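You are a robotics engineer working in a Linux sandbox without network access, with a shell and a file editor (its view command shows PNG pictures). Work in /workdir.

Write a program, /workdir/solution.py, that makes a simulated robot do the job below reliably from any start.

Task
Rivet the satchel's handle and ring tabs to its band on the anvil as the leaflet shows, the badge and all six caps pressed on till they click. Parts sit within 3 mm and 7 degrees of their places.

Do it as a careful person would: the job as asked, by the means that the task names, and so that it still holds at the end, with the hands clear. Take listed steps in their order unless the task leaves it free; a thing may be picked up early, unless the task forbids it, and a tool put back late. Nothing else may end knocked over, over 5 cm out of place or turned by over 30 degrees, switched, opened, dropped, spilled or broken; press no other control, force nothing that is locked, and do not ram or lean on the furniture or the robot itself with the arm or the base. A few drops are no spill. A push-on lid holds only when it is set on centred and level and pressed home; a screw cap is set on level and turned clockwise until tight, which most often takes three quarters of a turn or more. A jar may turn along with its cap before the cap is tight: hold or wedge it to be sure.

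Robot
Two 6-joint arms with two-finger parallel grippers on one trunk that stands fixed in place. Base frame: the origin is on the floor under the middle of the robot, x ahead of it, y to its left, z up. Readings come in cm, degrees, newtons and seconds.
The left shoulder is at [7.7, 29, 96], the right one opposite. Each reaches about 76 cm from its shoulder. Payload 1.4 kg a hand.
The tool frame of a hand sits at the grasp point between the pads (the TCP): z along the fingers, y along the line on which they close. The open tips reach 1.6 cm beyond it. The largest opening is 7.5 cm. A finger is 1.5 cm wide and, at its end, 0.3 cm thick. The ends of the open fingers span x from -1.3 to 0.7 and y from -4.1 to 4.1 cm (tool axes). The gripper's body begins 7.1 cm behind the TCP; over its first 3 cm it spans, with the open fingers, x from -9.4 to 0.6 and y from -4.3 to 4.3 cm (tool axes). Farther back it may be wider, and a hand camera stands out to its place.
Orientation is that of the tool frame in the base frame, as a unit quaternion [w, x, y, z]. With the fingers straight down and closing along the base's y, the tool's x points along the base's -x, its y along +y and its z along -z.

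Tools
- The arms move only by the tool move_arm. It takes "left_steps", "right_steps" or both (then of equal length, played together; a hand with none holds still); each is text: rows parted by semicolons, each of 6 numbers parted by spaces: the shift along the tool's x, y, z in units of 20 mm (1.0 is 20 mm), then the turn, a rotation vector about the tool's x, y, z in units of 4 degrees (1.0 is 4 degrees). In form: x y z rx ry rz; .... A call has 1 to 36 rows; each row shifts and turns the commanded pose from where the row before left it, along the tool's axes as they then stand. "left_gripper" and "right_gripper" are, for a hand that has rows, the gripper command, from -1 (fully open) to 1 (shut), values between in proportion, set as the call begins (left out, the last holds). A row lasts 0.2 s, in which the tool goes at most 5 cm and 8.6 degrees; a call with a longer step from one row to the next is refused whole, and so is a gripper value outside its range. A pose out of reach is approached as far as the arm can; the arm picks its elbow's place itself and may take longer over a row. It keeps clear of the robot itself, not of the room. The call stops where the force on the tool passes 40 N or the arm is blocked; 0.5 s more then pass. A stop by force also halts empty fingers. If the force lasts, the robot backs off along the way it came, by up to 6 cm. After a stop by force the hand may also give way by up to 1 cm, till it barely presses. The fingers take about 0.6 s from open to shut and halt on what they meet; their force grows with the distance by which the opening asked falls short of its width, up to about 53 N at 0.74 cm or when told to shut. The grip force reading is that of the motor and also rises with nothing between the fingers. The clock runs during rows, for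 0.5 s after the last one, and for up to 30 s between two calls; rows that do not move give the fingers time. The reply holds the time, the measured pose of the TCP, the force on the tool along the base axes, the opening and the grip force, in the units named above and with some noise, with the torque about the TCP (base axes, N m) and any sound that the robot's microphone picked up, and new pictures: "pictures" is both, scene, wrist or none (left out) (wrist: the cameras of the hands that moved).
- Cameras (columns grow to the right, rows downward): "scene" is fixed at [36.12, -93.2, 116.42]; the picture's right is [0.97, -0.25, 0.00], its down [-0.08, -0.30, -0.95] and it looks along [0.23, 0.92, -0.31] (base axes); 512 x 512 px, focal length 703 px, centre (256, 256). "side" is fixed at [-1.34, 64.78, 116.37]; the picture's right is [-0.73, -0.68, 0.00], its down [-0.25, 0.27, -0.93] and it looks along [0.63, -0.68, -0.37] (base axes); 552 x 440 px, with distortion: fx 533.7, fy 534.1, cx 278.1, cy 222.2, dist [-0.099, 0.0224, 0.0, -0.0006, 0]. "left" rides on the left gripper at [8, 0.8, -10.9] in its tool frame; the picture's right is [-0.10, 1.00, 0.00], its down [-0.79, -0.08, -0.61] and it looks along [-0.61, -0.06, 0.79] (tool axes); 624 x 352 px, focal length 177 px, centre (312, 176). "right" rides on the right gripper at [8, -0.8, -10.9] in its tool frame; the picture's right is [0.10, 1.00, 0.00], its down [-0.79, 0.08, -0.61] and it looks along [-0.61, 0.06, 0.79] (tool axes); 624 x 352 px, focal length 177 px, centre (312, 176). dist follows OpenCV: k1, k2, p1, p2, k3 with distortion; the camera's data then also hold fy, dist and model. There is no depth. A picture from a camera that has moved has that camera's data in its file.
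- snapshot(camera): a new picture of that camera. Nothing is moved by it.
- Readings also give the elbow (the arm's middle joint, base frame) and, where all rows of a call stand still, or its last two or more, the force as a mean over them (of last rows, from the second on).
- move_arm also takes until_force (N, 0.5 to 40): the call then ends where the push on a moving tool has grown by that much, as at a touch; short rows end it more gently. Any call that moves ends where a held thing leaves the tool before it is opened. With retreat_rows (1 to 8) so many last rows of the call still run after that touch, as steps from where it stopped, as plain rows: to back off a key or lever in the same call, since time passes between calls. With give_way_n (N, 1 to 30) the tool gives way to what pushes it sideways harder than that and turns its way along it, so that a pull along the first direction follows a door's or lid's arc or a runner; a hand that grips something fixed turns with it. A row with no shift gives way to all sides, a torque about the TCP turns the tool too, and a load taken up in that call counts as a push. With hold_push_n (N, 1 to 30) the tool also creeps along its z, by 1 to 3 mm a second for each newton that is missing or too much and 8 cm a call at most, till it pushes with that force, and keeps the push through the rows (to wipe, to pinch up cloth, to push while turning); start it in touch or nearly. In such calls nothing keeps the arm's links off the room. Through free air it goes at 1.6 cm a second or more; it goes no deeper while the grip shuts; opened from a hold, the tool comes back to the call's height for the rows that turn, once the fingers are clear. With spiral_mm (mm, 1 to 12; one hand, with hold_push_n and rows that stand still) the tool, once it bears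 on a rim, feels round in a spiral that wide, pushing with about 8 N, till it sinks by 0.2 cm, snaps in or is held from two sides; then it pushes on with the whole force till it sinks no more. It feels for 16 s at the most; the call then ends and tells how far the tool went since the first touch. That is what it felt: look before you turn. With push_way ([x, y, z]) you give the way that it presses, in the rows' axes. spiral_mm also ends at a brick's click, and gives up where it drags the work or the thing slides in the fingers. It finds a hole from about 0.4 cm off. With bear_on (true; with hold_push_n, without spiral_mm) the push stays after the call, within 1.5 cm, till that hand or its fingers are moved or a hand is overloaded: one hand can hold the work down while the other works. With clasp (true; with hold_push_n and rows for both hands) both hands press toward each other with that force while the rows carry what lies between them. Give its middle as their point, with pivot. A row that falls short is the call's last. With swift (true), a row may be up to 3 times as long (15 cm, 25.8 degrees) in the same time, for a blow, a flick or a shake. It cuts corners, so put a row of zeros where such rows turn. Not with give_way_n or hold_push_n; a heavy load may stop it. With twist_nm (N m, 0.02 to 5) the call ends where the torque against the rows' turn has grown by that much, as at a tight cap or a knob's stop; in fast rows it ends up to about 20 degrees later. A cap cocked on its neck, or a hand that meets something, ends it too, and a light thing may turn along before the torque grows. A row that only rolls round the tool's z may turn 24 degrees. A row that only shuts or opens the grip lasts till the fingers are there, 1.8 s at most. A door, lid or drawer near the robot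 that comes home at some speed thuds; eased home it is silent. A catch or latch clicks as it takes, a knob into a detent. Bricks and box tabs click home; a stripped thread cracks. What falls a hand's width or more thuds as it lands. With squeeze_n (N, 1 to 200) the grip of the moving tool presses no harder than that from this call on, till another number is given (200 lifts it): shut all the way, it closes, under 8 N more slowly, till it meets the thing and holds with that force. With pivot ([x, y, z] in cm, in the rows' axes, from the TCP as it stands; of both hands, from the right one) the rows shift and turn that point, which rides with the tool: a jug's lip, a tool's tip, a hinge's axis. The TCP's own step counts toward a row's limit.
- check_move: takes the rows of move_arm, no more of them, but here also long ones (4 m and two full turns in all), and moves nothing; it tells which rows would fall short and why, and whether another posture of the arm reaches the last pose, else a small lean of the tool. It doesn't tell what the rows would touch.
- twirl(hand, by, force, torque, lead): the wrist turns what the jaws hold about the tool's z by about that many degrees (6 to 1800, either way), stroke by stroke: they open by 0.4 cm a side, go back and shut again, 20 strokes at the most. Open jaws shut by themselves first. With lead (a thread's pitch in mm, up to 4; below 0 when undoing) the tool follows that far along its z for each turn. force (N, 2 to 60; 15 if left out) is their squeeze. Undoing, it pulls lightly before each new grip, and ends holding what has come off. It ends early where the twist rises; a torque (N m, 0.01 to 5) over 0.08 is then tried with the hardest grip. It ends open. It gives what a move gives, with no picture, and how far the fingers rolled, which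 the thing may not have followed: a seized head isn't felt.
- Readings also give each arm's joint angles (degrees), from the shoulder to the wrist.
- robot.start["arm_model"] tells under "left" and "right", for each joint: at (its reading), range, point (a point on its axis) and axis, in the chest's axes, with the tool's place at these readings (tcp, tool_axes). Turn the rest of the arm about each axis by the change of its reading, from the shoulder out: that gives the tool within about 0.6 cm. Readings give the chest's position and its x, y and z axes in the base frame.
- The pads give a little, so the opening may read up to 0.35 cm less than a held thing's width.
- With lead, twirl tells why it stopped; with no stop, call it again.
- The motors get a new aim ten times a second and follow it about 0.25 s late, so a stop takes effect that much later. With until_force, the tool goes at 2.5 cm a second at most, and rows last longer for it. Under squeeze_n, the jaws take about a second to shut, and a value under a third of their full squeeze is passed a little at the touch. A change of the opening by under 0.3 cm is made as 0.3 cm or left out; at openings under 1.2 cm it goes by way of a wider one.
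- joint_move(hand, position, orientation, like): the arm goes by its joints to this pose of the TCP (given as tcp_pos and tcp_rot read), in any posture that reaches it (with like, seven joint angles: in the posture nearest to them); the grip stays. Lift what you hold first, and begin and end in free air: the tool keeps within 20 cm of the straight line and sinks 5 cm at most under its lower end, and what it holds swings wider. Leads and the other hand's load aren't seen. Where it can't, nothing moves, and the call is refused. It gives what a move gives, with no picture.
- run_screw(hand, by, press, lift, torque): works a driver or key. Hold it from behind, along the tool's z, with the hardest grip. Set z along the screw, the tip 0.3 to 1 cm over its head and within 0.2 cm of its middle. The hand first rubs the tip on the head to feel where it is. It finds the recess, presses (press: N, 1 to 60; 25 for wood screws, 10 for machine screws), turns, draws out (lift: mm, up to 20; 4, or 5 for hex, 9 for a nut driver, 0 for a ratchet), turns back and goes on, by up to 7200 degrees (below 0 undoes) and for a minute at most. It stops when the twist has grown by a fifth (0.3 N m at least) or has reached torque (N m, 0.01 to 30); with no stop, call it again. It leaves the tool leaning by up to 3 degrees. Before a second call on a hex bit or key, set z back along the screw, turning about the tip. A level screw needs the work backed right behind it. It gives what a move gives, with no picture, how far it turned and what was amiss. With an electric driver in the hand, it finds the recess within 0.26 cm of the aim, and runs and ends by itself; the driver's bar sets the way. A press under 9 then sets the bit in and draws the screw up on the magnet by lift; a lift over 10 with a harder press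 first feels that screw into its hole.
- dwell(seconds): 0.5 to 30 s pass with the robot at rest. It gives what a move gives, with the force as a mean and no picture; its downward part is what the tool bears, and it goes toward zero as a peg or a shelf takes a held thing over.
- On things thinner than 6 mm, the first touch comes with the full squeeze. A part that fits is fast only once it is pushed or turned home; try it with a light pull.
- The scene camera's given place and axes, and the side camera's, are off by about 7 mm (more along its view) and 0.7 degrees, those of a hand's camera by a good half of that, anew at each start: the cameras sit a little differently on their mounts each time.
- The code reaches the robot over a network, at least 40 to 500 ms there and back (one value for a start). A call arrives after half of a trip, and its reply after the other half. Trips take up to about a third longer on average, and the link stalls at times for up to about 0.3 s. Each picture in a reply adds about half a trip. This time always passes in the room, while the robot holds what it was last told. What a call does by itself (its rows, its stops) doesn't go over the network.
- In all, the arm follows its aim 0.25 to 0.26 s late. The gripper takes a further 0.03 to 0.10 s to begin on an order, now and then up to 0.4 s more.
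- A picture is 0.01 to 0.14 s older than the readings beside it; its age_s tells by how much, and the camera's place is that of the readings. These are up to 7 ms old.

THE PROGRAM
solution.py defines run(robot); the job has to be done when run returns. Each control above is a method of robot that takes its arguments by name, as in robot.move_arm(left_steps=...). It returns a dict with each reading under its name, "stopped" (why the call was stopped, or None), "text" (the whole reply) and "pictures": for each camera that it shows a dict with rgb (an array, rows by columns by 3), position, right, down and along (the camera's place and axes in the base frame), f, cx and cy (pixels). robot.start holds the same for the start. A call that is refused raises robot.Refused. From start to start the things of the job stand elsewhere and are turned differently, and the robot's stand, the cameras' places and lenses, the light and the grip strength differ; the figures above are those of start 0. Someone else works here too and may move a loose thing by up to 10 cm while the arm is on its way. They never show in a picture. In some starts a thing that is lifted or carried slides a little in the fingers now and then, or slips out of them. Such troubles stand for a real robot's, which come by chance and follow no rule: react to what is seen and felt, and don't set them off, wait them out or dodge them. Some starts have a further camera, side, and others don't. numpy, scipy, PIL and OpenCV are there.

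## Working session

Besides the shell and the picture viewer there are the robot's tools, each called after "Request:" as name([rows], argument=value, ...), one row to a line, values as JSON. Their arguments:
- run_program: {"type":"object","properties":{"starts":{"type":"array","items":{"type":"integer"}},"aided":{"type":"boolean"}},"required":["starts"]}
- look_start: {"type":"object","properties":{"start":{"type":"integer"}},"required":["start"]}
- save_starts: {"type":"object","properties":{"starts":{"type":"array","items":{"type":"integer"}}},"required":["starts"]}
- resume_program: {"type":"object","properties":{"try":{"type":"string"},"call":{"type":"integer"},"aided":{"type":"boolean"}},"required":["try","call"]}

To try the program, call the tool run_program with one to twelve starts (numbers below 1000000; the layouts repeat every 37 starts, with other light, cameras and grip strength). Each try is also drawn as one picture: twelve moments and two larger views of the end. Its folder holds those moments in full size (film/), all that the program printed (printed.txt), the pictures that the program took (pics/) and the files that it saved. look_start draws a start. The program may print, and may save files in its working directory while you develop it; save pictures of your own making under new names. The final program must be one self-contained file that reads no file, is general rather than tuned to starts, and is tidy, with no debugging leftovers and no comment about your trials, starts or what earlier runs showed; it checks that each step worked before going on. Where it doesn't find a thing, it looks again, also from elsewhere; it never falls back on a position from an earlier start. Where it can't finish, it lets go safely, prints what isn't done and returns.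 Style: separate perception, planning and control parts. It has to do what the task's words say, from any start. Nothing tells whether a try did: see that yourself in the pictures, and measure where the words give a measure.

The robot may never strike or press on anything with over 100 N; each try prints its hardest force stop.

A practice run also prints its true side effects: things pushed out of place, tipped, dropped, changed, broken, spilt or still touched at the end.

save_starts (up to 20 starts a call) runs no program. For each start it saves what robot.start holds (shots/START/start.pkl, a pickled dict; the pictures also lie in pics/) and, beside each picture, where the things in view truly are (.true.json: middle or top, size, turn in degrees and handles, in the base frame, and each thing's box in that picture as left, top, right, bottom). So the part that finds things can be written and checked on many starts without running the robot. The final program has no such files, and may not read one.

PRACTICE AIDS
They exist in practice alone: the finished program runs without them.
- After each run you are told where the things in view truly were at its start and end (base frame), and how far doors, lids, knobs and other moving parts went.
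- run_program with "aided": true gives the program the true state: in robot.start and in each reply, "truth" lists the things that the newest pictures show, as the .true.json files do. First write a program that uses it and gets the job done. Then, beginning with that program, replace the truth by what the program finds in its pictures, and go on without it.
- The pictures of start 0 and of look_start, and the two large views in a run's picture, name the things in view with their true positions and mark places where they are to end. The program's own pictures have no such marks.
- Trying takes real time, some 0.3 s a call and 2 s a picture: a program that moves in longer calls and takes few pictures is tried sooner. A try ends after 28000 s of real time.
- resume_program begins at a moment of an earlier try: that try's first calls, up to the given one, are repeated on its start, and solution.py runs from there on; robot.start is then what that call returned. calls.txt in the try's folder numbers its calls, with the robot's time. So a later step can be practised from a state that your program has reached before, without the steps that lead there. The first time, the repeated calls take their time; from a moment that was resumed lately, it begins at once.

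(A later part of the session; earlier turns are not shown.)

```bash
cd /workdir && ls && wc -l src/* && cat mk.sh && cat src/10_geometry.py src/20_camera.py
```

```text
__pycache__
dev
mk.sh
pics
runs
shots
solution.py
src
start0
tmp
   169 src/10_geometry.py
   334 src/20_camera.py
   186 src/21_shapes.py
    63 src/22_parts.py
   308 src/23_find.py
    18 src/24_scene.py
    66 src/25_scene.py
   146 src/26_survey.py
   311 src/30_plan.py
   176 src/40_arm.py
   263 src/50_hands.py
   301 src/60_job.py
  2341 total
#!/bin/sh
cd /workdir; cat src/*.py dev/harness.py dev/dbg.py "$@" > solution.py; python3 -m py_compile solution.py
python3 dev/lint.py solution.py
"""Rivets a satchel's handle and ring tabs to its band on the anvil.

The file has four parts: geometry, perception, planning and control; the job at the end ties
them together. Lengths are in cm, angles in degrees, and poses are 4 x 4 matrices.
"""
import collections
import contextlib
import functools
import heapq
import itertools

import cv2
import numpy as np
from scipy.spatial import ConvexHull
from scipy.spatial.transform import Rotation


class Trouble(Exception):
    """A step did not work, but may when it is tried again."""


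# =============================================================================================
# Geometry
# =============================================================================================

X, Y, Z = np.eye(3)


def norm(v):
    return np.linalg.norm(v, axis=-1)


def dot(a, b):
    return np.sum(a * b, -1)


def unit(v):
    return v / np.maximum(norm(v), 1e-12)[..., None]


def wrap(angle, period=360.0):
    return (angle + period / 2) % period - period / 2


def heading(v):
    return np.degrees(np.arctan2(v[1], v[0]))


def angle_between(a, b):
    return np.degrees(np.arctan2(norm(np.cross(a, b)), np.dot(a, b)))


def pose(place=(0, 0, 0), turn=(0, 0, 0)):
    """The pose with this origin and this rotation vector."""
    matrix = np.eye(4)
    matrix[:3, :3] = cv2.Rodrigues(np.radians(np.asarray(turn, float)))[0]
    matrix[:3, 3] = place
    return matrix


def frame(place, x, y, z):
    matrix = np.eye(4)
    matrix[:3] = np.column_stack([x, y, z, place])
    return matrix


def inverse(matrix):
    result = np.eye(4)
    result[:3, :3] = matrix[:3, :3].T
    result[:3, 3] = -matrix[:3, 3] @ matrix[:3, :3]
    return result


def apply(matrix, points):
    return np.asarray(points) @ matrix[:3, :3].T + matrix[:3, 3]


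def turn_of(matrix):
    return Rotation.from_matrix(matrix[..., :3, :3]).as_rotvec(degrees=True)


def tilt_of(matrix):
    return angle_between(matrix[:3, 2], Z)


def shifted(matrix, shift):
    return pose(shift) @ matrix


def nudged(matrix, twist):
    """The pose shifted by twist[:3] and turned about its own origin by twist[3:], in outer axes."""
    result = pose(turn=twist[3:]) @ matrix
    result[:3, 3] = matrix[:3, 3] + twist[:3]
    return result


def twist_between(start, end):
    """The twist that nudges start to end."""
    return np.r_[end[:3, 3] - start[:3, 3], turn_of(end @ inverse(start))]


def levelled(matrix, like):
    """The pose with the height and the tilt of another."""
    return nudged(like, twist_between(like, matrix) * [1, 1, 0, 0, 0, 1])


def pointing(place, yaw, tilt=0.0, lean=0.0):
    """A tool pose with the fingers down, tilted towards the heading yaw and leaning sideways."""
    return (pose(place, yaw * Z) @ pose(turn=(180 - tilt) * Y) @ pose(turn=lean * X))


class Kinematics:
    """The joints of one arm, as its readings describe them."""

    LIMITS = np.array([[-148, 173], [-88, 118], [14, 175], [-88, 88], [2, 178], [-118, 118]])
    SHOULDER, UPPER_ARM, FOREARM, WRIST, FLANGE = 2.0, 26.4, (24.5, 6.0), 7.4, (4.4, 16.63)

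    def __init__(self, hand, chest):
        self.sign = 1 if hand == "right" else -1
        self.base = np.asarray(chest) + [6.0, -30.0 * self.sign, 0]

    def chain(self, joints):
        """The tool's pose, and each joint's axis and a point on it."""
        links = [((0, 0, 0), self.sign * Z, 0), (self.SHOULDER * X, Y, 0),
                 (self.UPPER_ARM * Z, Y, 90), ((self.FOREARM[0], 0, self.FOREARM[1]), Y, 90),
                 (-self.WRIST * Z, -self.sign * X, 90), ((0, 0, 0), -self.sign * Z, 0)]
        link, axes, points = pose(self.base), [], []
        for (offset, axis, zero), angle in zip(links, joints):
            link = link @ pose(offset, axis * (angle - zero))
            axes.append(link[:3, :3] @ axis)
            points.append(link[:3, 3])
        tool = link @ pose((-self.FLANGE[0], 0, -self.FLANGE[1]), 180 * Y)
        return tool, np.array(axes), np.array(points)

    def tool(self, joints):
        return self.chain(joints)[0]

    def joints(self, tool):
        """The joint angles for one or many tool poses; with the arm stretched out if too far."""
        x, _, z, place = np.moveaxis(tool[..., :3, :], -1, 0)
        wrist = place - self.FLANGE[0] * x - self.FLANGE[1] * z - self.base
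        swing = np.arctan2(wrist[..., 1], wrist[..., 0])
        out = np.stack([np.cos(swing), np.sin(swing), 0 * swing], -1)
        pitch = np.arctan2(dot(z, out), z[..., 2]) % (2 * np.pi)
        lean = np.arcsin(np.clip(z[..., 1] * out[..., 0] - z[..., 0] * out[..., 1], -1, 1))
        back = np.cos(pitch)[..., None] * out - np.sin(pitch)[..., None] * Z
        roll = np.arctan2(dot(np.cross(back, x), z), dot(back, x))
        u = dot(wrist, out) - self.SHOULDER - self.WRIST * np.sin(pitch)
        v = wrist[..., 2] - self.WRIST * np.cos(pitch)
        a, b = self.UPPER_ARM, np.hypot(*self.FOREARM)
        bend = np.arccos(np.clip((u * u + v * v - a * a - b * b) / (2 * a * b), -1, 1))
        lift = np.arctan2(u, v) - np.arctan2(b * np.sin(bend), a + b * np.cos(bend))
        elbow = bend + np.arctan2(self.FOREARM[1], self.FOREARM[0])
        return np.degrees(np.stack([self.sign * swing, lift, elbow, pitch - lift - elbow,
                                    np.pi / 2 - self.sign * lean, self.sign * roll], -1))

    def margins(self, joints):
        """How far each joint is from its limits."""
        return np.minimum(joints - self.LIMITS[:, 0], self.LIMITS[:, 1] - joints)

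    def loads(self, joints):
        """The torque of the arm's own weight on each joint, in N m."""
        tool, axes, points = self.chain(joints)
        masses = np.array([0, 1.2, 1.0, 0.45, 0.4, 0.7])
        centres = np.array([points[0], points[1:3].mean(0), points[2:4].mean(0), points[3],
                            points[4], points[4] + 7 * tool[:3, 2]])
        beyond = np.triu(np.ones((6, 6))) * masses
        levers = beyond @ centres - beyond.sum(1)[:, None] * points
        return 0.0981 * (axes[:, 1] * levers[:, 0] - axes[:, 0] * levers[:, 1])


# =============================================================================================
# Perception
# =============================================================================================

TABLE = 74.0
FINGER_END = 1.6


class Eye:
    """The camera of one hand, and what is known of how its true pose differs from the read one.

    The differences are joint offsets, the joints' sag under the arm's weight, the camera's seat
    on its mount, and a shift of the whole arm.
    """

    SPREAD = np.r_[0.4, 0.8, 0.7, 2, 1.5, 2.5, 0.04, 0.07, 0.3, 0.5, [0.08] * 3, [0.2] * 3, 1, 0.4, 0.4]
    SAG = np.array([0.06, 0.08, 0.3, 0.7])  # degrees per N m

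    def __init__(self, hand, start):
        self.hand = hand
        self.kinematics = Kinematics(hand, start["chest position"])
        self.read_mount = inverse(read_tool(start, hand)) @ read_camera(start["pictures"][hand])
        self.grip = inverse(self.read_mount)  # the pose of the fingers in the camera's axes
        self.errors = np.zeros(len(self.SPREAD))
        self.lash = np.zeros(6)  # how far the joints trail their motors at present
        self.bench, self.white = pose((45, 0, TABLE)), None  # where to take the table's colour, and the last one

    def bend(self, joints):
        """How far the true joint angles are from the read ones."""
        sag = (self.SAG + self.errors[6:10]) * self.kinematics.loads(joints)[1:5]
        return self.errors[:6] + np.r_[0, sag, 0]

    def seat(self):
        return inverse(self.grip) @ pose(self.errors[10:13], self.errors[13:16])

    def camera(self, joints, slack=0):
        """The true camera pose, and how it is nudged by each joint and by each of the errors."""
        tool, axes, points = self.kinematics.chain(joints + self.bend(joints) + slack)
        camera = tool @ self.seat()
        by_joint = np.c_[np.radians(np.cross(axes, camera[:3, 3] - points)), axes].T
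        by_sag = by_joint[:, 1:5] * self.kinematics.loads(joints)[1:5]
        by_errors = np.c_[by_joint, by_sag, np.kron(np.eye(2), camera[:3, :3]), np.eye(6, 3)]
        return shifted(camera, self.errors[16:]), by_joint, by_errors

    def fingers(self, joints):
        """The true pose of the fingers at these joint readings."""
        tool = self.kinematics.tool(joints + self.bend(joints))
        return shifted(tool @ self.seat() @ self.grip, self.errors[16:])

    def joints_for(self, fingers):
        """The joint readings at which the fingers truly have this pose."""
        tool = shifted(fingers, -self.errors[16:]) @ inverse(self.seat() @ self.grip)
        true = self.kinematics.joints(tool)
        return true - self.bend(true - self.errors[:6])


def read_tool(reply, hand):
    turn = Rotation.from_quat(np.roll(reply[hand + "_tcp_rot"], -1))
    return pose(reply[hand + "_tcp_pos"], turn.as_rotvec(degrees=True))


def read_camera(picture):
    axes = np.column_stack([picture["right"], picture["down"], picture["along"]])
    return pose(picture["position"], turn_of(axes))


def hull(points):
    return cv2.convexHull(np.asarray(points, np.float32), returnPoints=False)[:, 0]


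def fill(mask, outline, value=1):
    corners = np.round(np.clip(outline, -2000, 2000) * 16).astype(np.int32)
    cv2.fillConvexPoly(mask, corners[hull(outline)], value, shift=4)


def finger_solids(opening):
    """The two fingers in the tool frame, each as a stack of convex pieces."""
    # height above the tip, x of the slanted edge, y of the inner and of the outer face
    sections = [(0, -0.52, 0.0, 0.27), (2.64, -2.77, 0.07, 0.75), (5, -5.03, 0.27, 1.74),
                (5.8, -9.4, 0.3, 2.1), (8.7, -9.4, 0.3, 2.5)]
    return [np.array([(x, side * (opening / 2 + y), FINGER_END - height)
                      for height, edge, *faces in pair for x in (edge, 0.7) for y in faces])
            for pair in zip(sections, sections[1:]) for side in (-1, 1)]


class View:
    """One picture of a hand camera, white-balanced on the table."""

    SLACK = np.array([0.07, 0.04, 0.06, 0.06, 0.07, 0.07])  # how far the joints may be from the model

    def __init__(self, eye, reply):
        picture = reply["pictures"][eye.hand]
        self.eye = eye
        self.focal = picture["f"]
        self.centre = np.array([picture["cx"], picture["cy"]]) - 0.5
        self.opening = reply[eye.hand + "_grip_width"]
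        self.joints = eye.kinematics.joints(read_camera(picture) @ inverse(eye.read_mount)) + eye.lash
        self.slack = np.zeros(6)
        self.update()
        self.raw = picture["rgb"]
        self.balance()

    def balance(self):
        self.clear = self.beside_gripper()
        self.white = self.table_colour()

    def update(self):
        self.camera, self.by_slack, self.by_errors = self.eye.camera(self.joints, self.slack)

    @property
    def fingers(self):
        return self.camera @ self.eye.grip

    def pixels(self, seen):
        """The pixels of points given in the camera's axes."""
        return seen[..., :2] / np.maximum(seen[..., 2:], 0.5) * self.focal + self.centre

    def project(self, points):
        return self.pixels(apply(inverse(self.camera), points))

    def rays(self, pixels):
        flat = (np.asarray(pixels) - self.centre) / self.focal
        return np.concatenate([flat, np.ones_like(flat[..., :1])], -1) @ self.camera[:3, :3].T

    def on_level(self, pixels, level):
        """The points at this height that the pixels show."""
        rays = self.rays(pixels)
        depth = (level - self.camera[2, 3]) / np.minimum(rays[..., 2:], -1e-3)
        return self.camera[:3, 3] + rays * depth

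    def scale(self, points):
        """Pixels per cm at these points."""
        return self.focal / np.maximum((points - self.camera[:3, 3]) @ self.camera[:3, 2], 0.5)

    def beside_gripper(self, margin=2):
        mask = np.zeros(self.raw.shape[:2], np.uint8)
        body = np.array(list(itertools.product((-9.4, 0.7), (-4.6, 4.6), (-6.8, -10.0))))
        for solid in finger_solids(self.opening) + [body]:
            fill(mask, self.pixels(apply(self.eye.grip, solid)))
        return 1 - cv2.dilate(mask, np.ones((2 * margin + 1,) * 2, np.uint8))

    def table_colour(self):
        """The commonest greyish colour where the table should be."""
        rows, columns = np.nonzero(self.clear[::4, ::4])
        spots = apply(inverse(self.eye.bench), self.on_level(np.c_[columns, rows] * 4.0, TABLE))
        colours = self.raw[rows * 4, columns * 4].astype(np.float32) + 1
        tint = np.log(colours[:, 2] / colours[:, 0])
        keep = np.all(abs(spots - 5 * Y) < (21, 35, np.inf), 1) & (abs(tint - 0.12) < 0.2) & (colours[:, 1] > 55)
        if keep.sum() < 50:
            return np.full(3, 130, np.float32) if self.eye.white is None else self.eye.white
        self.eye.white = np.median(colours[keep], 0)
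        return self.eye.white

    def values(self, name, pixels):
        return channel(sample(self.raw, pixels) / self.white, name)

    def shows(self, points):
        return sample(self.clear, self.project(points), cv2.INTER_NEAREST) > 0


def channel(colours, name):
    """White-balanced colours as "rgb", "grey", "red", "gold" or "brass"; the table is 1 or 0.
    Gold tells the metal from leather best, and brass puts its outline most truly."""
    red, green, blue = np.moveaxis(colours, -1, 0)
    if name == "grey":
        return (red + green + blue) / 3
    if name == "red":
        return (red - green) / (red + green + 0.15)
    if name == "gold":
        return 2 * ((green - blue) / (green + blue + 0.15) - 1.2 * channel(colours, "red"))
    if name == "brass":
        return (1.5 * green - 0.5 * red - blue) / (channel(colours, "grey") + 0.25)
    return colours


def sample(image, pixels, method=cv2.INTER_LINEAR):
    """The image's values at pixels of any array shape; zero outside it."""
    flat = np.asarray(pixels, np.float32).reshape(-1, 2)
    padded = np.resize(flat, (len(flat) // 512 + 1, 512, 2)) if len(flat) else np.zeros((1, 1, 2), np.float32)
    values = cv2.remap(image, padded, None, method).reshape(-1, *image.shape[2:])
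    return values[:len(flat)].reshape(np.shape(pixels)[:-1] + image.shape[2:])


class Body:
    """A rigid thing: its shape, its pose, and how far that may be from a first guess."""

    def __init__(self, shape, guess, spread=(0,) * 6):
        self.shape = shape
        self.pose = guess.copy()
        self.holder = None  # the eye of the hand that holds it; the pose is then in the tool frame
        self.berth = None  # where it last stood as a loose part
        self.examined = False
        self.expect(spread)

    def expect(self, spread):
        self.guess, self.spread = self.pose.copy(), np.maximum(spread, 1e-4)

    @property
    def place(self):
        return self.pose[:3, 3]


class Sighting:
    """Where points of a body were found in a view, each measured along one picture direction;
    the noise of those that were not found is infinite."""

    def __init__(self, view, body, points, directions, pixels, noise):
        self.view, self.body, self.points, self.directions = view, body, points, directions
        self.offsets = np.sum(directions * pixels, 1)
        self.noise = np.broadcast_to(noise, len(points))

    def linearise(self):
        """The misfit in pixels and its slopes by nudges of the camera and of the body."""
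        view, body = self.view, self.body
        outer = view.fingers if body.holder is view.eye else np.eye(4)
        world = apply(outer @ body.pose, self.points)
        seen = apply(inverse(view.camera), world)
        misfit = np.sum(self.directions * view.pixels(seen), 1) - self.offsets
        depth = np.maximum(seen[:, 2:], 0.5)
        along = -np.sum(self.directions * seen[:, :2], 1, keepdims=True) / depth
        slope = (np.c_[self.directions, along] * view.focal / depth) @ view.camera[:3, :3].T
        by_camera = -np.c_[slope, np.radians(np.cross(world - view.camera[:3, 3], slope))]
        slope = slope @ outer[:3, :3]
        by_body = np.c_[slope, np.radians(np.cross(self.points @ body.pose[:3, :3].T, slope))]
        return misfit, by_camera * (body.holder is not view.eye), by_body

    def hits(self):
        """Which of the points were found where the body's pose puts them."""
        return np.isfinite(self.noise) & (abs(self.linearise()[0]) < 1)


def adjust(sightings, bodies=(), views=(), eyes=(), tolerance=1.0, rounds=2):
    """Moves the given bodies, views and eyes to fit the sightings; returns the covariances."""
    slots, size = {}, 0
    for item in (*bodies, *views, *eyes):
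        width = len(Eye.SPREAD) if item in eyes else 6
        slots[item], size = np.arange(size, size + width), size + width
    for _ in range(rounds):
        weights = np.concatenate([b.spread for b in bodies] + [View.SLACK] * len(views)
                                 + [Eye.SPREAD] * len(eyes)) ** -2.0
        gradient = weights * np.concatenate([twist_between(b.guess, b.pose) for b in bodies]
                                            + [v.slack for v in views] + [e.errors for e in eyes])
        normal = np.diag(weights)
        for sighting in sightings:
            view = sighting.view
            misfit, by_camera, by_body = sighting.linearise()
            blocks = [(slots[item], slope) for item, slope in (
                (sighting.body, by_body), (view, by_camera @ view.by_slack),
                (view.eye, by_camera @ view.by_errors)) if item in slots]
            if blocks:
                index, slope = np.concatenate([b[0] for b in blocks]), np.hstack([b[1] for b in blocks])
                weight = sighting.noise ** -2.0 / (1 + (misfit / tolerance) ** 2)
                normal[np.ix_(index, index)] += slope.T @ (slope * weight[:, None])
                gradient[index] += slope.T @ (weight * misfit)
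        covariance = np.linalg.inv(normal)
        step = -covariance @ gradient
        for body in bodies:
            body.pose = nudged(body.pose, step[slots[body]])
        for eye in eyes:
            eye.errors = eye.errors + step[slots[eye]]
        for view in views:
            view.slack = view.slack + step[slots[view]]
            view.update()
    return {item: covariance[np.ix_(slot, slot)] for item, slot in slots.items()}


def gold_spots(view):
    """The middles of the gold patches that are about as big as a post or a cap."""
    gold = cv2.GaussianBlur(channel(view.raw / view.white, "gold"), (0, 0), 0.9)
    count, labels, boxes, _ = cv2.connectedComponentsWithStats((gold > 0.14).astype(np.uint8))
    spots = []
    for label in range(1, count):
        left, top, width, height, area = boxes[label]
        if area < 5 or max(width, height) > 60 or min(left, top) < 2:
            continue
        window = np.s_[top - 2:top + height + 2, left - 2:left + width + 2]
        if view.clear[window].shape != (height + 4, width + 4) or not view.clear[window].all():
            continue
        patch = gold[window] * (labels[window] == label)
        weight = np.clip(patch / patch.max() * 2.5 - 0.5, 0, 1)
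        rows, columns = np.indices(weight.shape)
        pixel = np.array([np.sum(weight * columns), np.sum(weight * rows)]) / weight.sum()
        pixel += [left - 2, top - 2]
        place = view.on_level(pixel, TABLE + 0.5)
        area = weight.sum() / view.scale(place) ** 2 / norm(view.rays(pixel))
        if patch.max() > 0.2 and 0.35 < area < 2.0 and 12 < place[0] < 82 and abs(place[1]) < 60:
            spots.append(pixel)
    return np.reshape(spots, (-1, 2))


def match_patterns(seen, known, reach):
    """Pairs points of two plane patterns that differ by a small shift, turn and scale."""
    seen, known = seen[:, 0] + 1j * seen[:, 1], known[:, 0] + 1j * known[:, 1]
    best, pairs = 0, []
    for a, b in zip(*np.nonzero(abs(seen[:, None] - known) < reach)):
        for scale, turn in itertools.product((0.92, 1, 1.08), np.radians(np.linspace(-1.2, 1.2, 7) * reach)):
            gaps = abs(((seen - seen[a]) * scale * np.exp(1j * turn) + known[b])[:, None] - known)
            score = np.exp(-(gaps.min(1) / 1.2) ** 2).sum()
            if score > best:
                best = score
                pairs = [(i, j) for i, j in enumerate(gaps.argmin(1))
                         if gaps[i, j] < 1.5 and gaps[:, j].argmin() == i]
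    return pairs if len(pairs) >= 3 else []


def calibrate_on_spots(views):
    """Finds the eyes' errors from how the small gold parts line up between views."""
    def sight(view, body, pixel):
        return Sighting(view, body, np.zeros((2, 3)), np.eye(2), np.array([pixel] * 2), 0.5)

    marks, sightings, done = [], [], []
    for view in views:
        view.update()
        pixels = gold_spots(view)
        known = sum(other.eye is view.eye for other in done)
        done.append(view)
        eyes = list({other.eye: 0 for other in done})
        pairs = []
        if marks and len(pixels):
            pairs = match_patterns(view.on_level(pixels, TABLE + 0.5), np.array([m.place for m in marks]),
                                   8.0 if known < 2 else 3.0)
        if pairs:
            adjust(sightings + [sight(view, marks[j], pixels[i]) for i, j in pairs], marks, done, eyes, 4.0, 4)
        for pixel in pixels:
            gaps = [norm(view.project(mark.place) - pixel) for mark in marks]
            if not gaps or min(gaps) > 3 + 0.4 * view.scale(view.on_level(pixel, TABLE)):
                marks.append(Body(None, pose(view.on_level(pixel, TABLE + 0.45)), (5, 5, 0.3, 0, 0, 0)))
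                gaps.append(0)
            sightings.append(sight(view, marks[np.argmin(gaps)], pixel))
        adjust(sightings, marks, done, eyes, 1.0, 2)
    adjust(sightings, marks, done, eyes, 0.7, 4)
    return marks, sightings
```

```bash
cd /workdir && cat src/30_plan.py
```

```text
# =============================================================================================
# Planning
# =============================================================================================

TIP_CORNERS = np.array([-0.52, 0.7])  # the x of the two corners of a finger's tip
LOOKING = 5.0  # the opening of a hand that only looks
ALL_ROUND = range(0, 360, 15)

# The places from which the right hand surveys the table, each with its yaw, tilt and lean; the
# left hand takes their mirror images.
TOUR = [((30, -20, 96), 20, 0, 0), ((40, -10, 92), 10, 0, 0), ((48, -13, 89), 20, 14, 0), ((42, -10, 87), 70, 5, 0),
        ((43, -28, 88), 75, 5, 0), ((36, -18, 90), 30, 0, 24), ((36, -16, 89), 20, 0, -24), ((38, -17, 88), -45, 0, 0),
        ((26, -12, 88), 0, -8, 0), ((28, -30, 88), -10, 0, 0)]
PARKED = ((24, -42, 98), -20, 0, 0)


def station(eye, place, yaw, tilt, lean):
    """A pose that is given for the right hand, for this eye's hand."""
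    side = eye.kinematics.sign
    return pointing(np.multiply(place, (1, side, 1)), yaw * side, tilt, lean * side)


class Slot:
    """The place of one part: along the anvil, above its top, and the slots on whose parts it is
    centred. The badge and the caps stand proud of their places until they are pressed."""

    def __init__(self, shape, along, height, yaws, anchors=()):
        self.shape, self.along, self.yaws, self.anchors = shape, along, yaws, anchors
        self.proud = {BADGE: 0.14, CAP: 0.15}.get(shape, 0)
        self.height = height + self.proud
        self.ends = np.outer((-1, 1), X) * {STRIP: 12.1, BAND: 12.1, HANDLE: 9.6, BADGE: 1.1}.get(shape, 0)
        self.part, self.done = None, False

    def __str__(self):
        return "the %s at %.1f cm from the anvil's middle" % (self.shape.name, self.along)

    def goals(self, scene):
        return [scene.on_anvil(self.along, self.height, yaw) for yaw in self.yaws]

    def home(self, scene, near):
        """The goal that is turned most like a given pose, centred on the anchors as they stand."""
        goal = max(self.goals(scene), key=lambda goal: goal[:3, 0] @ near[:3, 0])
        if not self.anchors:
            return goal
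        offsets = np.array([slot.part.place - scene.on_anvil(slot.along)[:3, 3] for slot in self.anchors])
        levers = np.array([slot.along - self.along for slot in self.anchors])
        turn = np.degrees(levers @ offsets @ scene.anvil.pose[:3, 1] / max(levers @ levers, 1))
        return nudged(goal, np.r_[offsets.mean(0)[:2], 0, 0, 0, turn])


def leaflet_steps():
    """The slots in the order of the leaflet; those of one list are checked together."""
    posts = [Slot(POST, along, -DIMPLE_DEPTH, ALL_ROUND) for along in POST_PLACES]
    on_band = STRIP_THICKNESS + BAND_THICKNESS
    band = Slot(BAND, 0, STRIP_THICKNESS, (0, 180), posts)
    singles = [Slot(STRIP, 0, 0, (0, 180), posts), band, Slot(BADGE, 0, on_band, (0, 180), [band]),
               Slot(TAB, POST_PLACES[5], on_band, [0], posts[5:]), Slot(TAB, POST_PLACES[0], on_band, [180], posts[:1]),
               Slot(HANDLE, 0, on_band, (0, 180), posts[1:5]),
               *(Slot(CAP, post.along, on_band + FOOT_THICKNESS, ALL_ROUND, [post]) for post in posts[::-1])]
    return [posts[:2:-1], posts[:3], *([slot] for slot in singles)]


class Grasp:
    """A pose of the fingers on a part, the width that they hold, and how far they open for it."""

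    def __init__(self, fingers, width, opening, cost=0.0):
        self.fingers, self.width, self.opening, self.cost = fingers, width, opening, cost
        self.point_in_part = apply(fingers, FINGER_END * Z)


def pinch(point, yaw, tilt, pad_x, pad_height=0.0, lean=0.0):
    """The pose of fingers that have this point of their pads at the given point."""
    return pointing(point, yaw, tilt, lean) @ pose((-pad_x, 0, pad_height - FINGER_END))


def corner_drop(pad_x, tilt):
    """How far the lowest corner of tilted fingertips is below this point of their ends."""
    return np.max((TIP_CORNERS - pad_x) * np.sin(np.radians(tilt)))


def pinch_down_to(level, along, yaw, tilt, lean=0.0):
    """The pose of fingers whose lowest corner is on this level, beside the given x."""
    pad_x = np.interp(tilt, (-15, 5), (0.0, 0.35))
    return pinch((along, 0, level + corner_drop(pad_x, tilt)), yaw, tilt, pad_x, 0, lean)


def tilt_cost(tilt):
    return ((tilt - 5) / 30) ** 2


@functools.cache
def grasps_of(shape):
    """The ways to hold a part for putting it in its place."""
    tilts = np.arange(-15, 46, 5)
    if shape is POST:
        return [Grasp(pinch_down_to(level, 0, yaw, tilt), 0.36, 1.8, cost + tilt_cost(tilt))
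                for yaw in ALL_ROUND for tilt in tilts for level, cost in ((0.62, 0), (1.0, 5))]
    if shape is CAP:
        return [Grasp(pinch_down_to(0.14, 0, yaw, tilt), 1.14, 2.3, tilt_cost(tilt))
                for yaw in ALL_ROUND for tilt in tilts]
    if shape in (STRIP, BAND):
        width = np.ptp(shape.corners[:, 1])
        return [Grasp(pinch_down_to(-0.45 - 0.03 * abs(lean), along, yaw, tilt, lean), width, width + 1.4,
                      tilt_cost(tilt) + (along / 5) ** 2 + abs(lean) / 2)
                for yaw in (0, 180) for tilt in tilts for along in np.arange(-11, 11.1) for lean in (0, -7, 7, -14, 14)]
    if shape is HANDLE:
        return [Grasp(pinch((0, 0, 4.46), yaw, tilt, 0, 0.9, lean), 1.72, 3.6, tilt_cost(tilt) + (lean / 20) ** 2)
                for yaw in (0, 180) for tilt in tilts for lean in np.arange(-45, 46, 7.5)]
    if shape is TAB:
        return ([Grasp(pinch((RING, 0, 1.7), yaw, tilt, 0.1), 0.34, 1.8, tilt_cost(tilt))
                 for yaw in (-90, 90) for tilt in tilts]
                + [Grasp(pinch_down_to(0.45, RING, yaw, tilt), 3.0, 4.4, 1 + tilt_cost(tilt))
                   for yaw in (0, 180) for tilt in tilts])
    return [Grasp(pinch_down_to(0.08, 0, yaw, tilt), width, width + 1.4, cost + tilt_cost(tilt))
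            for yaws, width, cost in (((0, 180), 1.76, 0), ((-90, 90), 3.92, 3)) for yaw in yaws for tilt in tilts]


def rolling_grasps(body):
    """The ways to hold a fallen post or cap across its round head, for turning it about its y axis."""
    middle = apply(body.pose, (0, 0, POST_HEAD / 2 if body.shape is POST else 0.42))
    rise = middle[2] - apply(body.pose, body.shape.corners)[:, 2].min() - 0.12
    grasps = []
    for yaw, tilt in itertools.product(heading(body.pose[:3, 1]) + np.array([-90, 90]), range(-27, 46, 6)):
        pad_x = np.interp(tilt, (-27, 45), (0.05, 0.3))
        pad_height = (rise - corner_drop(pad_x, tilt)) / np.cos(np.radians(tilt))
        grasps.append(Grasp(inverse(body.pose) @ pinch(middle, yaw, tilt, pad_x, pad_height), 1.12, 2.4))
    return grasps


@functools.cache
def pushes_on(shape):
    """The ways to set the fingertips on the top of a part."""
    top = shape.corners[:, 2].max() * Z
    return [Grasp(pinch(top, yaw, tilt, np.interp(tilt, (4, 16), (0.1, 0.6))), 0.3, 0.3, (tilt / 10) ** 2)
            for yaw in ALL_ROUND for tilt in range(0, 41, 4)]


def clearance(shape, placed, obstacles):
    """The least gap between a shape at a pose and the obstacles, up to 1.5 cm."""
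    edges = apply(placed, shape.edges)
    gap = 1.5
    for body in obstacles:
        near = edges[norm(edges - apply(body.pose, body.shape.middle)) < body.shape.radius + 1.5]
        if len(near):
            gap = min(gap, body.shape.distance(apply(inverse(body.pose), near)),
                      shape.distance(apply(inverse(placed) @ body.pose, body.shape.edges)))
    return gap


class Transfer:
    """One carry of a part: the hand, its grasp, and the poses at which it takes and leaves the part."""

    def __init__(self, eye, grasp, start, goal, cost):
        self.eye, self.grasp, self.start, self.goal, self.cost = eye, grasp, start, goal, cost


class Planner:
    """Chooses hands, grasps, stopovers and viewpoints that suit the arms and keep clear of things."""

    FRONT, BACK, LEFT = -20, 19, 34  # how far the table is free, in the frame of the bench

    def __init__(self, scene, eyes):
        self.scene, self.eyes = scene, eyes

    def strain(self, eye, fingers):
        """How awkward each of these poses is for the arm; infinite where it is out of reach."""
        if fingers.ndim > 3:
            return np.array([self.strain(eye, poses) for poses in fingers])
        kinematics = eye.kinematics
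        cost = 0
        for rise in (0, 2.5):
            joints = kinematics.joints(shifted(fingers, rise * Z - eye.errors[16:])) - eye.errors[:6]
            room = kinematics.margins(joints) - [5, 5, 16, 4, 4, 4]
            tight = np.maximum(1 - room / [15, 15, 40, 15, 15, 15], 0) ** 2 @ [1, 1, 2.5, 1, 1, 1]
            near_trunk = np.sum(np.maximum((joints[..., [0, 2]] - [55, 135]) / 12, 0) ** 2, -1)
            cost = cost + np.where(room.min(-1) > 0, tight + near_trunk, np.inf)
        corners = gripper(2.0).outermost
        fingers = inverse(self.scene.bench) @ fingers
        x, y, z = np.moveaxis(fingers[..., :3, :3] @ corners.T + fingers[..., :3, 3:], -2, 0)
        cost += 2 * np.maximum(x - self.BACK - 0.3 * z, 0).max(-1) + 0.2 * np.maximum(y - self.LEFT - z, 0).max(-1)
        return np.where(np.all(z > np.interp(FINGER_END - corners[:, 2], (0, 6), (0.06, 0.45)), -1), cost, np.inf)

    def transfers(self, start, goals, grasps, obstacles, goal_costs=0):
        """Yields the ways to carry a part from start to one of the goals, about the best first."""
        crowdings = {}

        def crowding(fingers, opening):
            key = opening, fingers.round(2).tobytes()
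            if key not in crowdings:
                gap = min(clearance(gripper(round(opening, 1)), shifted(fingers, rise * Z), obstacles) for rise in (0, 1.2))
                crowdings[key] = 6 * max(1 - gap / 0.6, 0) ** 2 + 20 * (gap < 0.02) if gap > -0.15 else np.inf
            return crowdings[key]

        @functools.cache
        def blindness(eye, grasp):
            cameras = [shifted(start @ grasp.fingers @ inverse(eye.grip), rise * Z)[:3, 3] for rise in (1.2, 3)]
            spot = apply(start, [grasp.point_in_part])
            return sum(3 * any(body.shape.hides(body.pose, camera, spot, 0.3)[0] for body in obstacles
                               if body.shape in (HANDLE, TAB, ANVIL, BADGE, BAND, STRIP)) for camera in cameras)

        options = []
        holds = np.array([grasp.fingers for grasp in grasps])
        for eye in self.eyes:
            costs = self.strain(eye, start @ holds) + [grasp.cost for grasp in grasps]
            usable = np.flatnonzero(np.isfinite(costs))
            costs = costs[usable] + self.strain(eye, np.array(goals)[:, None] @ holds[usable]) + np.reshape(goal_costs, (-1, 1))
            options += [(costs[k, j], eye, grasps[usable[j]], goals[k]) for k, j in np.argwhere(np.isfinite(costs))]
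        options.sort(key=lambda option: option[0])
        waiting = []
        for cost, eye, grasp, goal in options:
            while waiting and waiting[-1].cost <= cost:
                yield waiting.pop()
            cost += crowding(start @ grasp.fingers, grasp.opening)
            if np.isfinite(cost):
                cost += crowding(goal @ grasp.fingers, grasp.width + 0.3) + blindness(eye, grasp)
            if np.isfinite(cost):
                waiting = sorted([*waiting, Transfer(eye, grasp, start, goal, cost)], key=lambda transfer: -transfer.cost)
        yield from reversed(waiting)

    def prospects(self, starts, goals, grasps, goal_costs=0):
        """The cost of the best transfer from each of the starts, leaving obstacles aside."""
        holds = np.array([grasp.fingers for grasp in grasps])
        return np.min([(self.strain(eye, np.array(starts)[:, None] @ holds) + [grasp.cost for grasp in grasps]
                        + (self.strain(eye, np.array(goals)[:, None] @ holds) + np.reshape(goal_costs, (-1, 1))).min(0)).min(1)
                       for eye in self.eyes], 0)

    def free_spots(self, body, count=6):
        """Places on the bare table in front of the anvil, apart from each other, with the most room round them."""
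        spots = apply(self.scene.bench, [(-x, y, 0) for x in range(6, 17, 2) for y in range(-18, 19, 2)])
        others = np.vstack([apply(other.pose, other.shape.edges) for other in self.scene.standing(body)])
        room = np.array([min(norm((others - spot)[:, :2]).min(), 6) for spot in spots]) - 0.01 * norm(spots - body.place)
        chosen = []
        for _ in range(count):
            chosen.append(spots[room.argmax()])
            room[norm(spots - chosen[-1]) < 7] = -np.inf
        return chosen

    def rests(self, body, tilts=(0,), drops=(0,)):
        """Poses in which a part can be let go on the bare table, and their costs."""
        poses, costs = [], []
        others = self.scene.standing(body)
        for spot, yaw in itertools.product(self.free_spots(body), ALL_ROUND):
            flat = pose(spot, yaw * Z)
            corners = apply(inverse(self.scene.bench) @ flat, body.shape.corners)
            if corners[:, 0].min() > self.FRONT and clearance(body.shape, flat, others) > 1.0:
                for tilt, drop in itertools.product(tilts, drops):
                    turn = pose(turn=tilt * Y)
                    poses.append(flat @ shifted(turn, (drop - apply(turn, body.shape.corners)[:, 2].min()) * Z))
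                    costs.append(((tilt - min(tilts)) / 18) ** 2 + 3 * drop)
        return poses, costs

    def deliveries(self, body, goals):
        """Yields the ways to carry an upright part straight to one of the goals."""
        return self.transfers(body.pose, goals, grasps_of(body.shape), self.scene.standing(body))

    def stopovers(self, body, goals):
        """Yields the ways to carry a part to a place from which it gets to one of the goals more easily."""
        rests, _ = self.rests(body)
        grasps = grasps_of(body.shape)
        return self.transfers(body.pose, rests, grasps, self.scene.standing(body), self.prospects(rests, goals, grasps))

    def returns(self, body, start, grasps):
        """Yields the ways to put a part back where it came from, or else on the bare table."""
        rests, costs = self.rests(body)
        return self.transfers(start, [body.berth, *rests], grasps, self.scene.standing(body), [-3, *costs])

    def rightings(self, body):
        """Yields the ways to turn a fallen post or cap onto its base or, if it stands on its top,
        onto its side; after them the ways to lay it where that can be done."""
        tilt, obstacles = tilt_of(body.pose), self.scene.standing(body)
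        rests, costs = self.rests(body, (96, 102, 108, 114) if tilt > 140 else (0, 12, 24, 34), (0.05, 0.2, 0.35))
        spins = [Body(body.shape, body.pose @ pose(turn=spin * Z)) for spin in (range(0, 360, 30) if tilt > 170 else [0])]
        yield from heapq.merge(*(self.transfers(spun.pose, rests, rolling_grasps(spun), obstacles, costs) for spun in spins),
                               key=lambda transfer: transfer.cost)
        layings, _ = self.rests(body, [tilt], [0.05])
        grasps = rolling_grasps(body)
        yield from self.transfers(body.pose, layings, grasps, obstacles, self.prospects(layings, rests, grasps, costs))

    def in_the_way(self):
        """The loose parts that the band would cover or touch on the anvil."""
        inward = inverse(self.scene.anvil.pose)
        return [body for body in self.scene.loose if body.shape in (CAP, TAB)
                and np.all(abs(apply(inward @ body.pose, body.shape.edges))[:, :2] < (15.5, 3.0), 1).any()]

    def sweep_places(self):
        """Places from whose near views the whole table round the anvil is seen."""
        return [apply(self.scene.bench, (x, y, 0)) for x, y in (
            (-12, 22), (10, 22), (10, 8), (-12, 8), (-12, -8), (10, -8), (10, -24), (-12, -24))]

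    def lookout(self, place):
        """The point over a place at which to look so that the hand keeps above whatever may be there."""
        height = 1.5 if self.scene.count(HANDLE) else 5.5
        return np.r_[place[:2], max(TABLE + height, level_at(place, self.scene.supports()) + 0.5)]

    def view_poses(self, eye, place, apart_from, extra_cost):
        """Yields poses from which a camera sees a place closely, and from other sides than the given views."""
        poses = np.array([pointing(place + (4.6 - 0.02 * tilt + rise) * Z, yaw, tilt) @ pose(-beyond * np.array(
            [np.cos(np.radians(tilt)), 0, -np.sin(np.radians(tilt))]))
            for yaw in ALL_ROUND for tilt in range(0, 41, 10) for beyond in (1.5, 3.5, 6) for rise in (0, 4)])
        cameras = poses @ inverse(eye.grip)
        sights = place - cameras[:, :3, 3]
        costs = extra_cost + self.strain(eye, poses) + (norm(sights) / 9) ** 2 + 4 * unit(sights)[:, 2] ** 2
        costs[dot(unit(sights), cameras[:, :3, 2]) < 0.82] = np.inf
        for view in apart_from:
            costs += 8 * np.maximum(unit(sights * [1, 1, 0]) @ unit((place - view.camera[:3, 3]) * [1, 1, 0]), 0) ** 2
        obstacles = self.scene.standing()
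        for k in np.argsort(costs):
            if np.isfinite(costs[k]) and clearance(gripper(LOOKING), poses[k], obstacles) > 1.2:
                yield costs[k], eye, poses[k]
```

```bash
cd /workdir && cat src/40_arm.py
```

```text
# =============================================================================================
# Control
# =============================================================================================


class Arm:
    """Moves one arm. Targets are true poses of the fingers; the aim is what the motors are told."""

    COMPLIANCE = np.array([0.65, 0.65, 0.67, 4.9, 4.7, 4.7])  # degrees per N m
    BACKLASH = np.array([0.11, 0, 0, 0, 0, 0])  # of the joints that no weight holds to one side

    def __init__(self, robot, hand):
        self.robot, self.hand = robot, hand
        self.eye = Eye(hand, robot.start)
        self.kinematics = self.eye.kinematics
        self.drift = np.zeros(6)  # the slack of the joints in the latest picture
        self.joints = self.kinematics.joints(read_tool(robot.start, hand))
        self.snaps = 0
        self.note(robot.start)
        self.aim = self.kinematics.tool(self.joints)

    def note(self, reply):
        self.reply = reply
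        motors = self.kinematics.joints(read_tool(reply, self.hand))
        self.eye.lash = np.clip(self.joints - motors, -self.BACKLASH, self.BACKLASH)
        self.joints = motors + self.eye.lash
        self.opening = reply[self.hand + "_grip_width"]
        self.force = np.array(reply.get(self.hand + "_mean force", reply[self.hand + "_ft_force"]))
        self.snaps += any(line.startswith("heard") and ("snap" in line or "click" in line)
                          for line in reply.get("text", "").splitlines())

    @property
    def fingers(self):
        return self.eye.fingers(self.joints + self.drift)

    def command(self, target):
        """The aim at which an arm without friction would have its fingers at the target."""
        return self.kinematics.tool(self.eye.joints_for(target) - self.drift)

    def row(self, aim):
        """The row that takes the aim there, rounded as the robot rounds it."""
        step = inverse(self.aim) @ aim
        shift, turn = step[:3, 3].round(2), turn_of(step).round(2)
        if max(norm(shift), norm(turn)) < 0.025:
            return "0 0 0 0 0 0"
        self.aim = self.aim @ pose(shift, turn)
        return " ".join("%g" % value for value in np.r_[shift / 2, turn / 4])

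    def play(self, aims, rest=2, opening=None, look=False, **options):
        """Plays the aims, one a row, and rests for some rows; tells whether all were played."""
        aims = [*aims, *[aims[-1] if aims else self.aim] * rest]
        if opening is not None:
            options[self.hand + "_gripper"] = float(np.clip(1 - opening / 3.75, -1, 1))
        for first in range(0, len(aims), 36):
            if look and first + 36 >= len(aims):
                options["pictures"] = "wrist"
            start = self.aim
            options[self.hand + "_steps"] = ";".join(self.row(aim) for aim in aims[first:first + 36])
            try:
                self.note(self.robot.move_arm(**options))
            except self.robot.Refused as refusal:
                self.aim = start
                raise Trouble("a move was refused: %s" % refusal)
            if self.reply["stopped"] or "out of reach" in self.reply["text"]:
                self.follow()
                return False
        return True

    def follow(self, gain=1.0):
        """Counts the aim as being where the arm is, so that later moves make up for its lag."""
        self.aim = nudged(self.aim, gain * twist_between(self.aim, self.kinematics.tool(self.joints)))

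    def line(self, start, end, pace=1.0):
        """Aims that lead from start to end in a straight line; pace is in cm a row."""
        twist = twist_between(start, end)
        count = int(max(norm(twist[:3]) / pace, norm(twist[3:]) / 7.5)) + 1
        return [nudged(start, twist * (k + 1) / count) for k in range(count)]

    def raised(self, aim, floor, corners):
        """The aim lifted until these corners of the tool frame are above the floor, and drawn in
        if that is out of reach."""
        lowest = apply(self.eye.fingers(self.kinematics.joints(aim)), corners)[:, 2].min()
        aim = shifted(aim, max(floor - lowest, 0) * Z)
        inward = unit((self.kinematics.base - aim[:3, 3]) * [1, 1, 0])
        for _ in range(40):
            if self.kinematics.joints(aim)[2] > 30:
                break
            aim = shifted(aim, 0.25 * inward)
        return aim

    def route(self, start, end, floor, corners):
        """Aims that lead up, across with all joints turning evenly, and down."""
        twist = twist_between(start, end)
        if norm(twist[:2]) < 1.5 and norm(twist[3:]) < 8:
            return self.line(start, end)
        first, last = self.kinematics.joints(start), self.kinematics.joints(end)
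        count = int(max(norm(twist[:3]) / 3, norm(twist[3:]) / 6, abs(last - first).max() / 6)) + 2
        across = [self.raised(self.kinematics.tool(joints), floor, corners) for joints in np.linspace(first, last, count)]
        aims = self.line(start, across[0], 2.0) + across[:1]
        for aim in across[1:] + across[-1:]:
            aims += self.line(aims[-1], aim, 4.5)
        return aims + self.line(aims[-1], end, 1.5)

    def travel(self, target, floor, corners, **options):
        if not self.play(self.route(self.aim, self.command(target), floor, corners), **options):
            print('TRAVEL', said(self))  #D
            raise Trouble("the %s arm was stopped on its way" % self.hand)

    def can_travel(self, targets, floor, corners):
        """Whether the robot would let the arm travel to these targets, one after the other."""
        start, rows = self.aim, []
        for target in targets:
            aims = self.route(self.aim, self.command(target), floor, corners)
            rows += [self.row(aims[k]) for k in np.unique(np.linspace(0, len(aims) - 1, 14).round().astype(int))]
        self.aim = start
        text = self.robot.check_move(**{self.hand + "_steps": ";".join(rows)})["text"]
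        if "short" in text: print('  refused', self.hand, text[:150])  #D
        return "short" not in text

    def reach(self, target, gain=0.0, pace=0.5, **options):
        """Goes straight to the target, making up for this share of the present lag."""
        self.follow(gain)
        return self.play(self.line(self.aim, self.command(target), pace), **options)

    def settle(self, target, points, across, height=0.08, tries=8):
        """Shifts about until points of the tool frame are near their places at the target."""
        for attempt in range(tries + 1):
            errors = apply(self.fingers, points) - apply(target, points)
            slack = 1 + 0.1 * attempt
            if norm(errors[:, :2]).max() < across * slack and abs(errors[:, 2]).max() < height * slack:
                return True
            if attempt < tries:
                self.reach(target, 0.5)
        return False

    def lift(self, height, **options):
        return self.play(self.line(self.aim, shifted(self.aim, height * Z), 0.5), **options)

    def grip(self, opening, squeeze=200, **options):
        """Shuts or opens the fingers and gives them time."""
        self.play([], rest=8 if opening == 0 else 4, opening=opening, squeeze_n=squeeze, **options)

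    def pushing(self, target, point, force):
        """The aim at which the fingers stay at the target while they push down on a point."""
        joints = self.eye.joints_for(target) - self.drift
        _, axes, pivots = self.kinematics.chain(joints)
        torques = np.cross(axes, point - self.eye.errors[16:] - pivots) @ (-0.01 * force * Z)
        return self.kinematics.tool(joints + self.COMPLIANCE * torques)

    def touch(self, target, point, force, clear=0.3, **options):
        """Hops onto the target and leans lightly on a point there. The aim hops much higher than
        the fingers do, as friction holds them back both ways."""
        top, above, down = (self.command(shifted(target, height * Z)) for height in (clear + 1.1, clear, 0))
        rise = shifted(self.aim, max(top[2, 3] - self.aim[2, 3], 0) * Z)
        self.play([*self.line(self.aim, rise, 0.8), *self.line(rise, top, 0.5), *self.line(top, above, 0.6),
                   *self.line(above, down, 0.2), *self.line(down, self.pushing(target, point, force), 0.3)], **options)

    def press(self, target, point, force):
        """Leans on a point, pushes briefly with this force and eases off; tells whether it snapped."""
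        snaps, aims = self.snaps, [self.aim]
        for each in (*np.arange(3, min(force, 20), 3), force, force, force / 2, force / 4, 2):
            aims += self.line(aims[-1], self.pushing(target, point, each), 3.5)
        self.play(aims[1:], squeeze_n=200)
        print('   press', force, self.fingers[:3, 3] - target[:3, 3], self.force, said(self))  #D
        return self.snaps > snaps

    def allow_for(self, error):
        """Makes later moves end less far by this twist, as far as it is level."""
        self.aim = nudged(self.aim, error * [1, 1, 0, 0, 0, 1])

    def view(self):
        if self.hand not in self.reply["pictures"]:
            self.play([], rest=1, look=True)
        return View(self.eye, self.reply)
```

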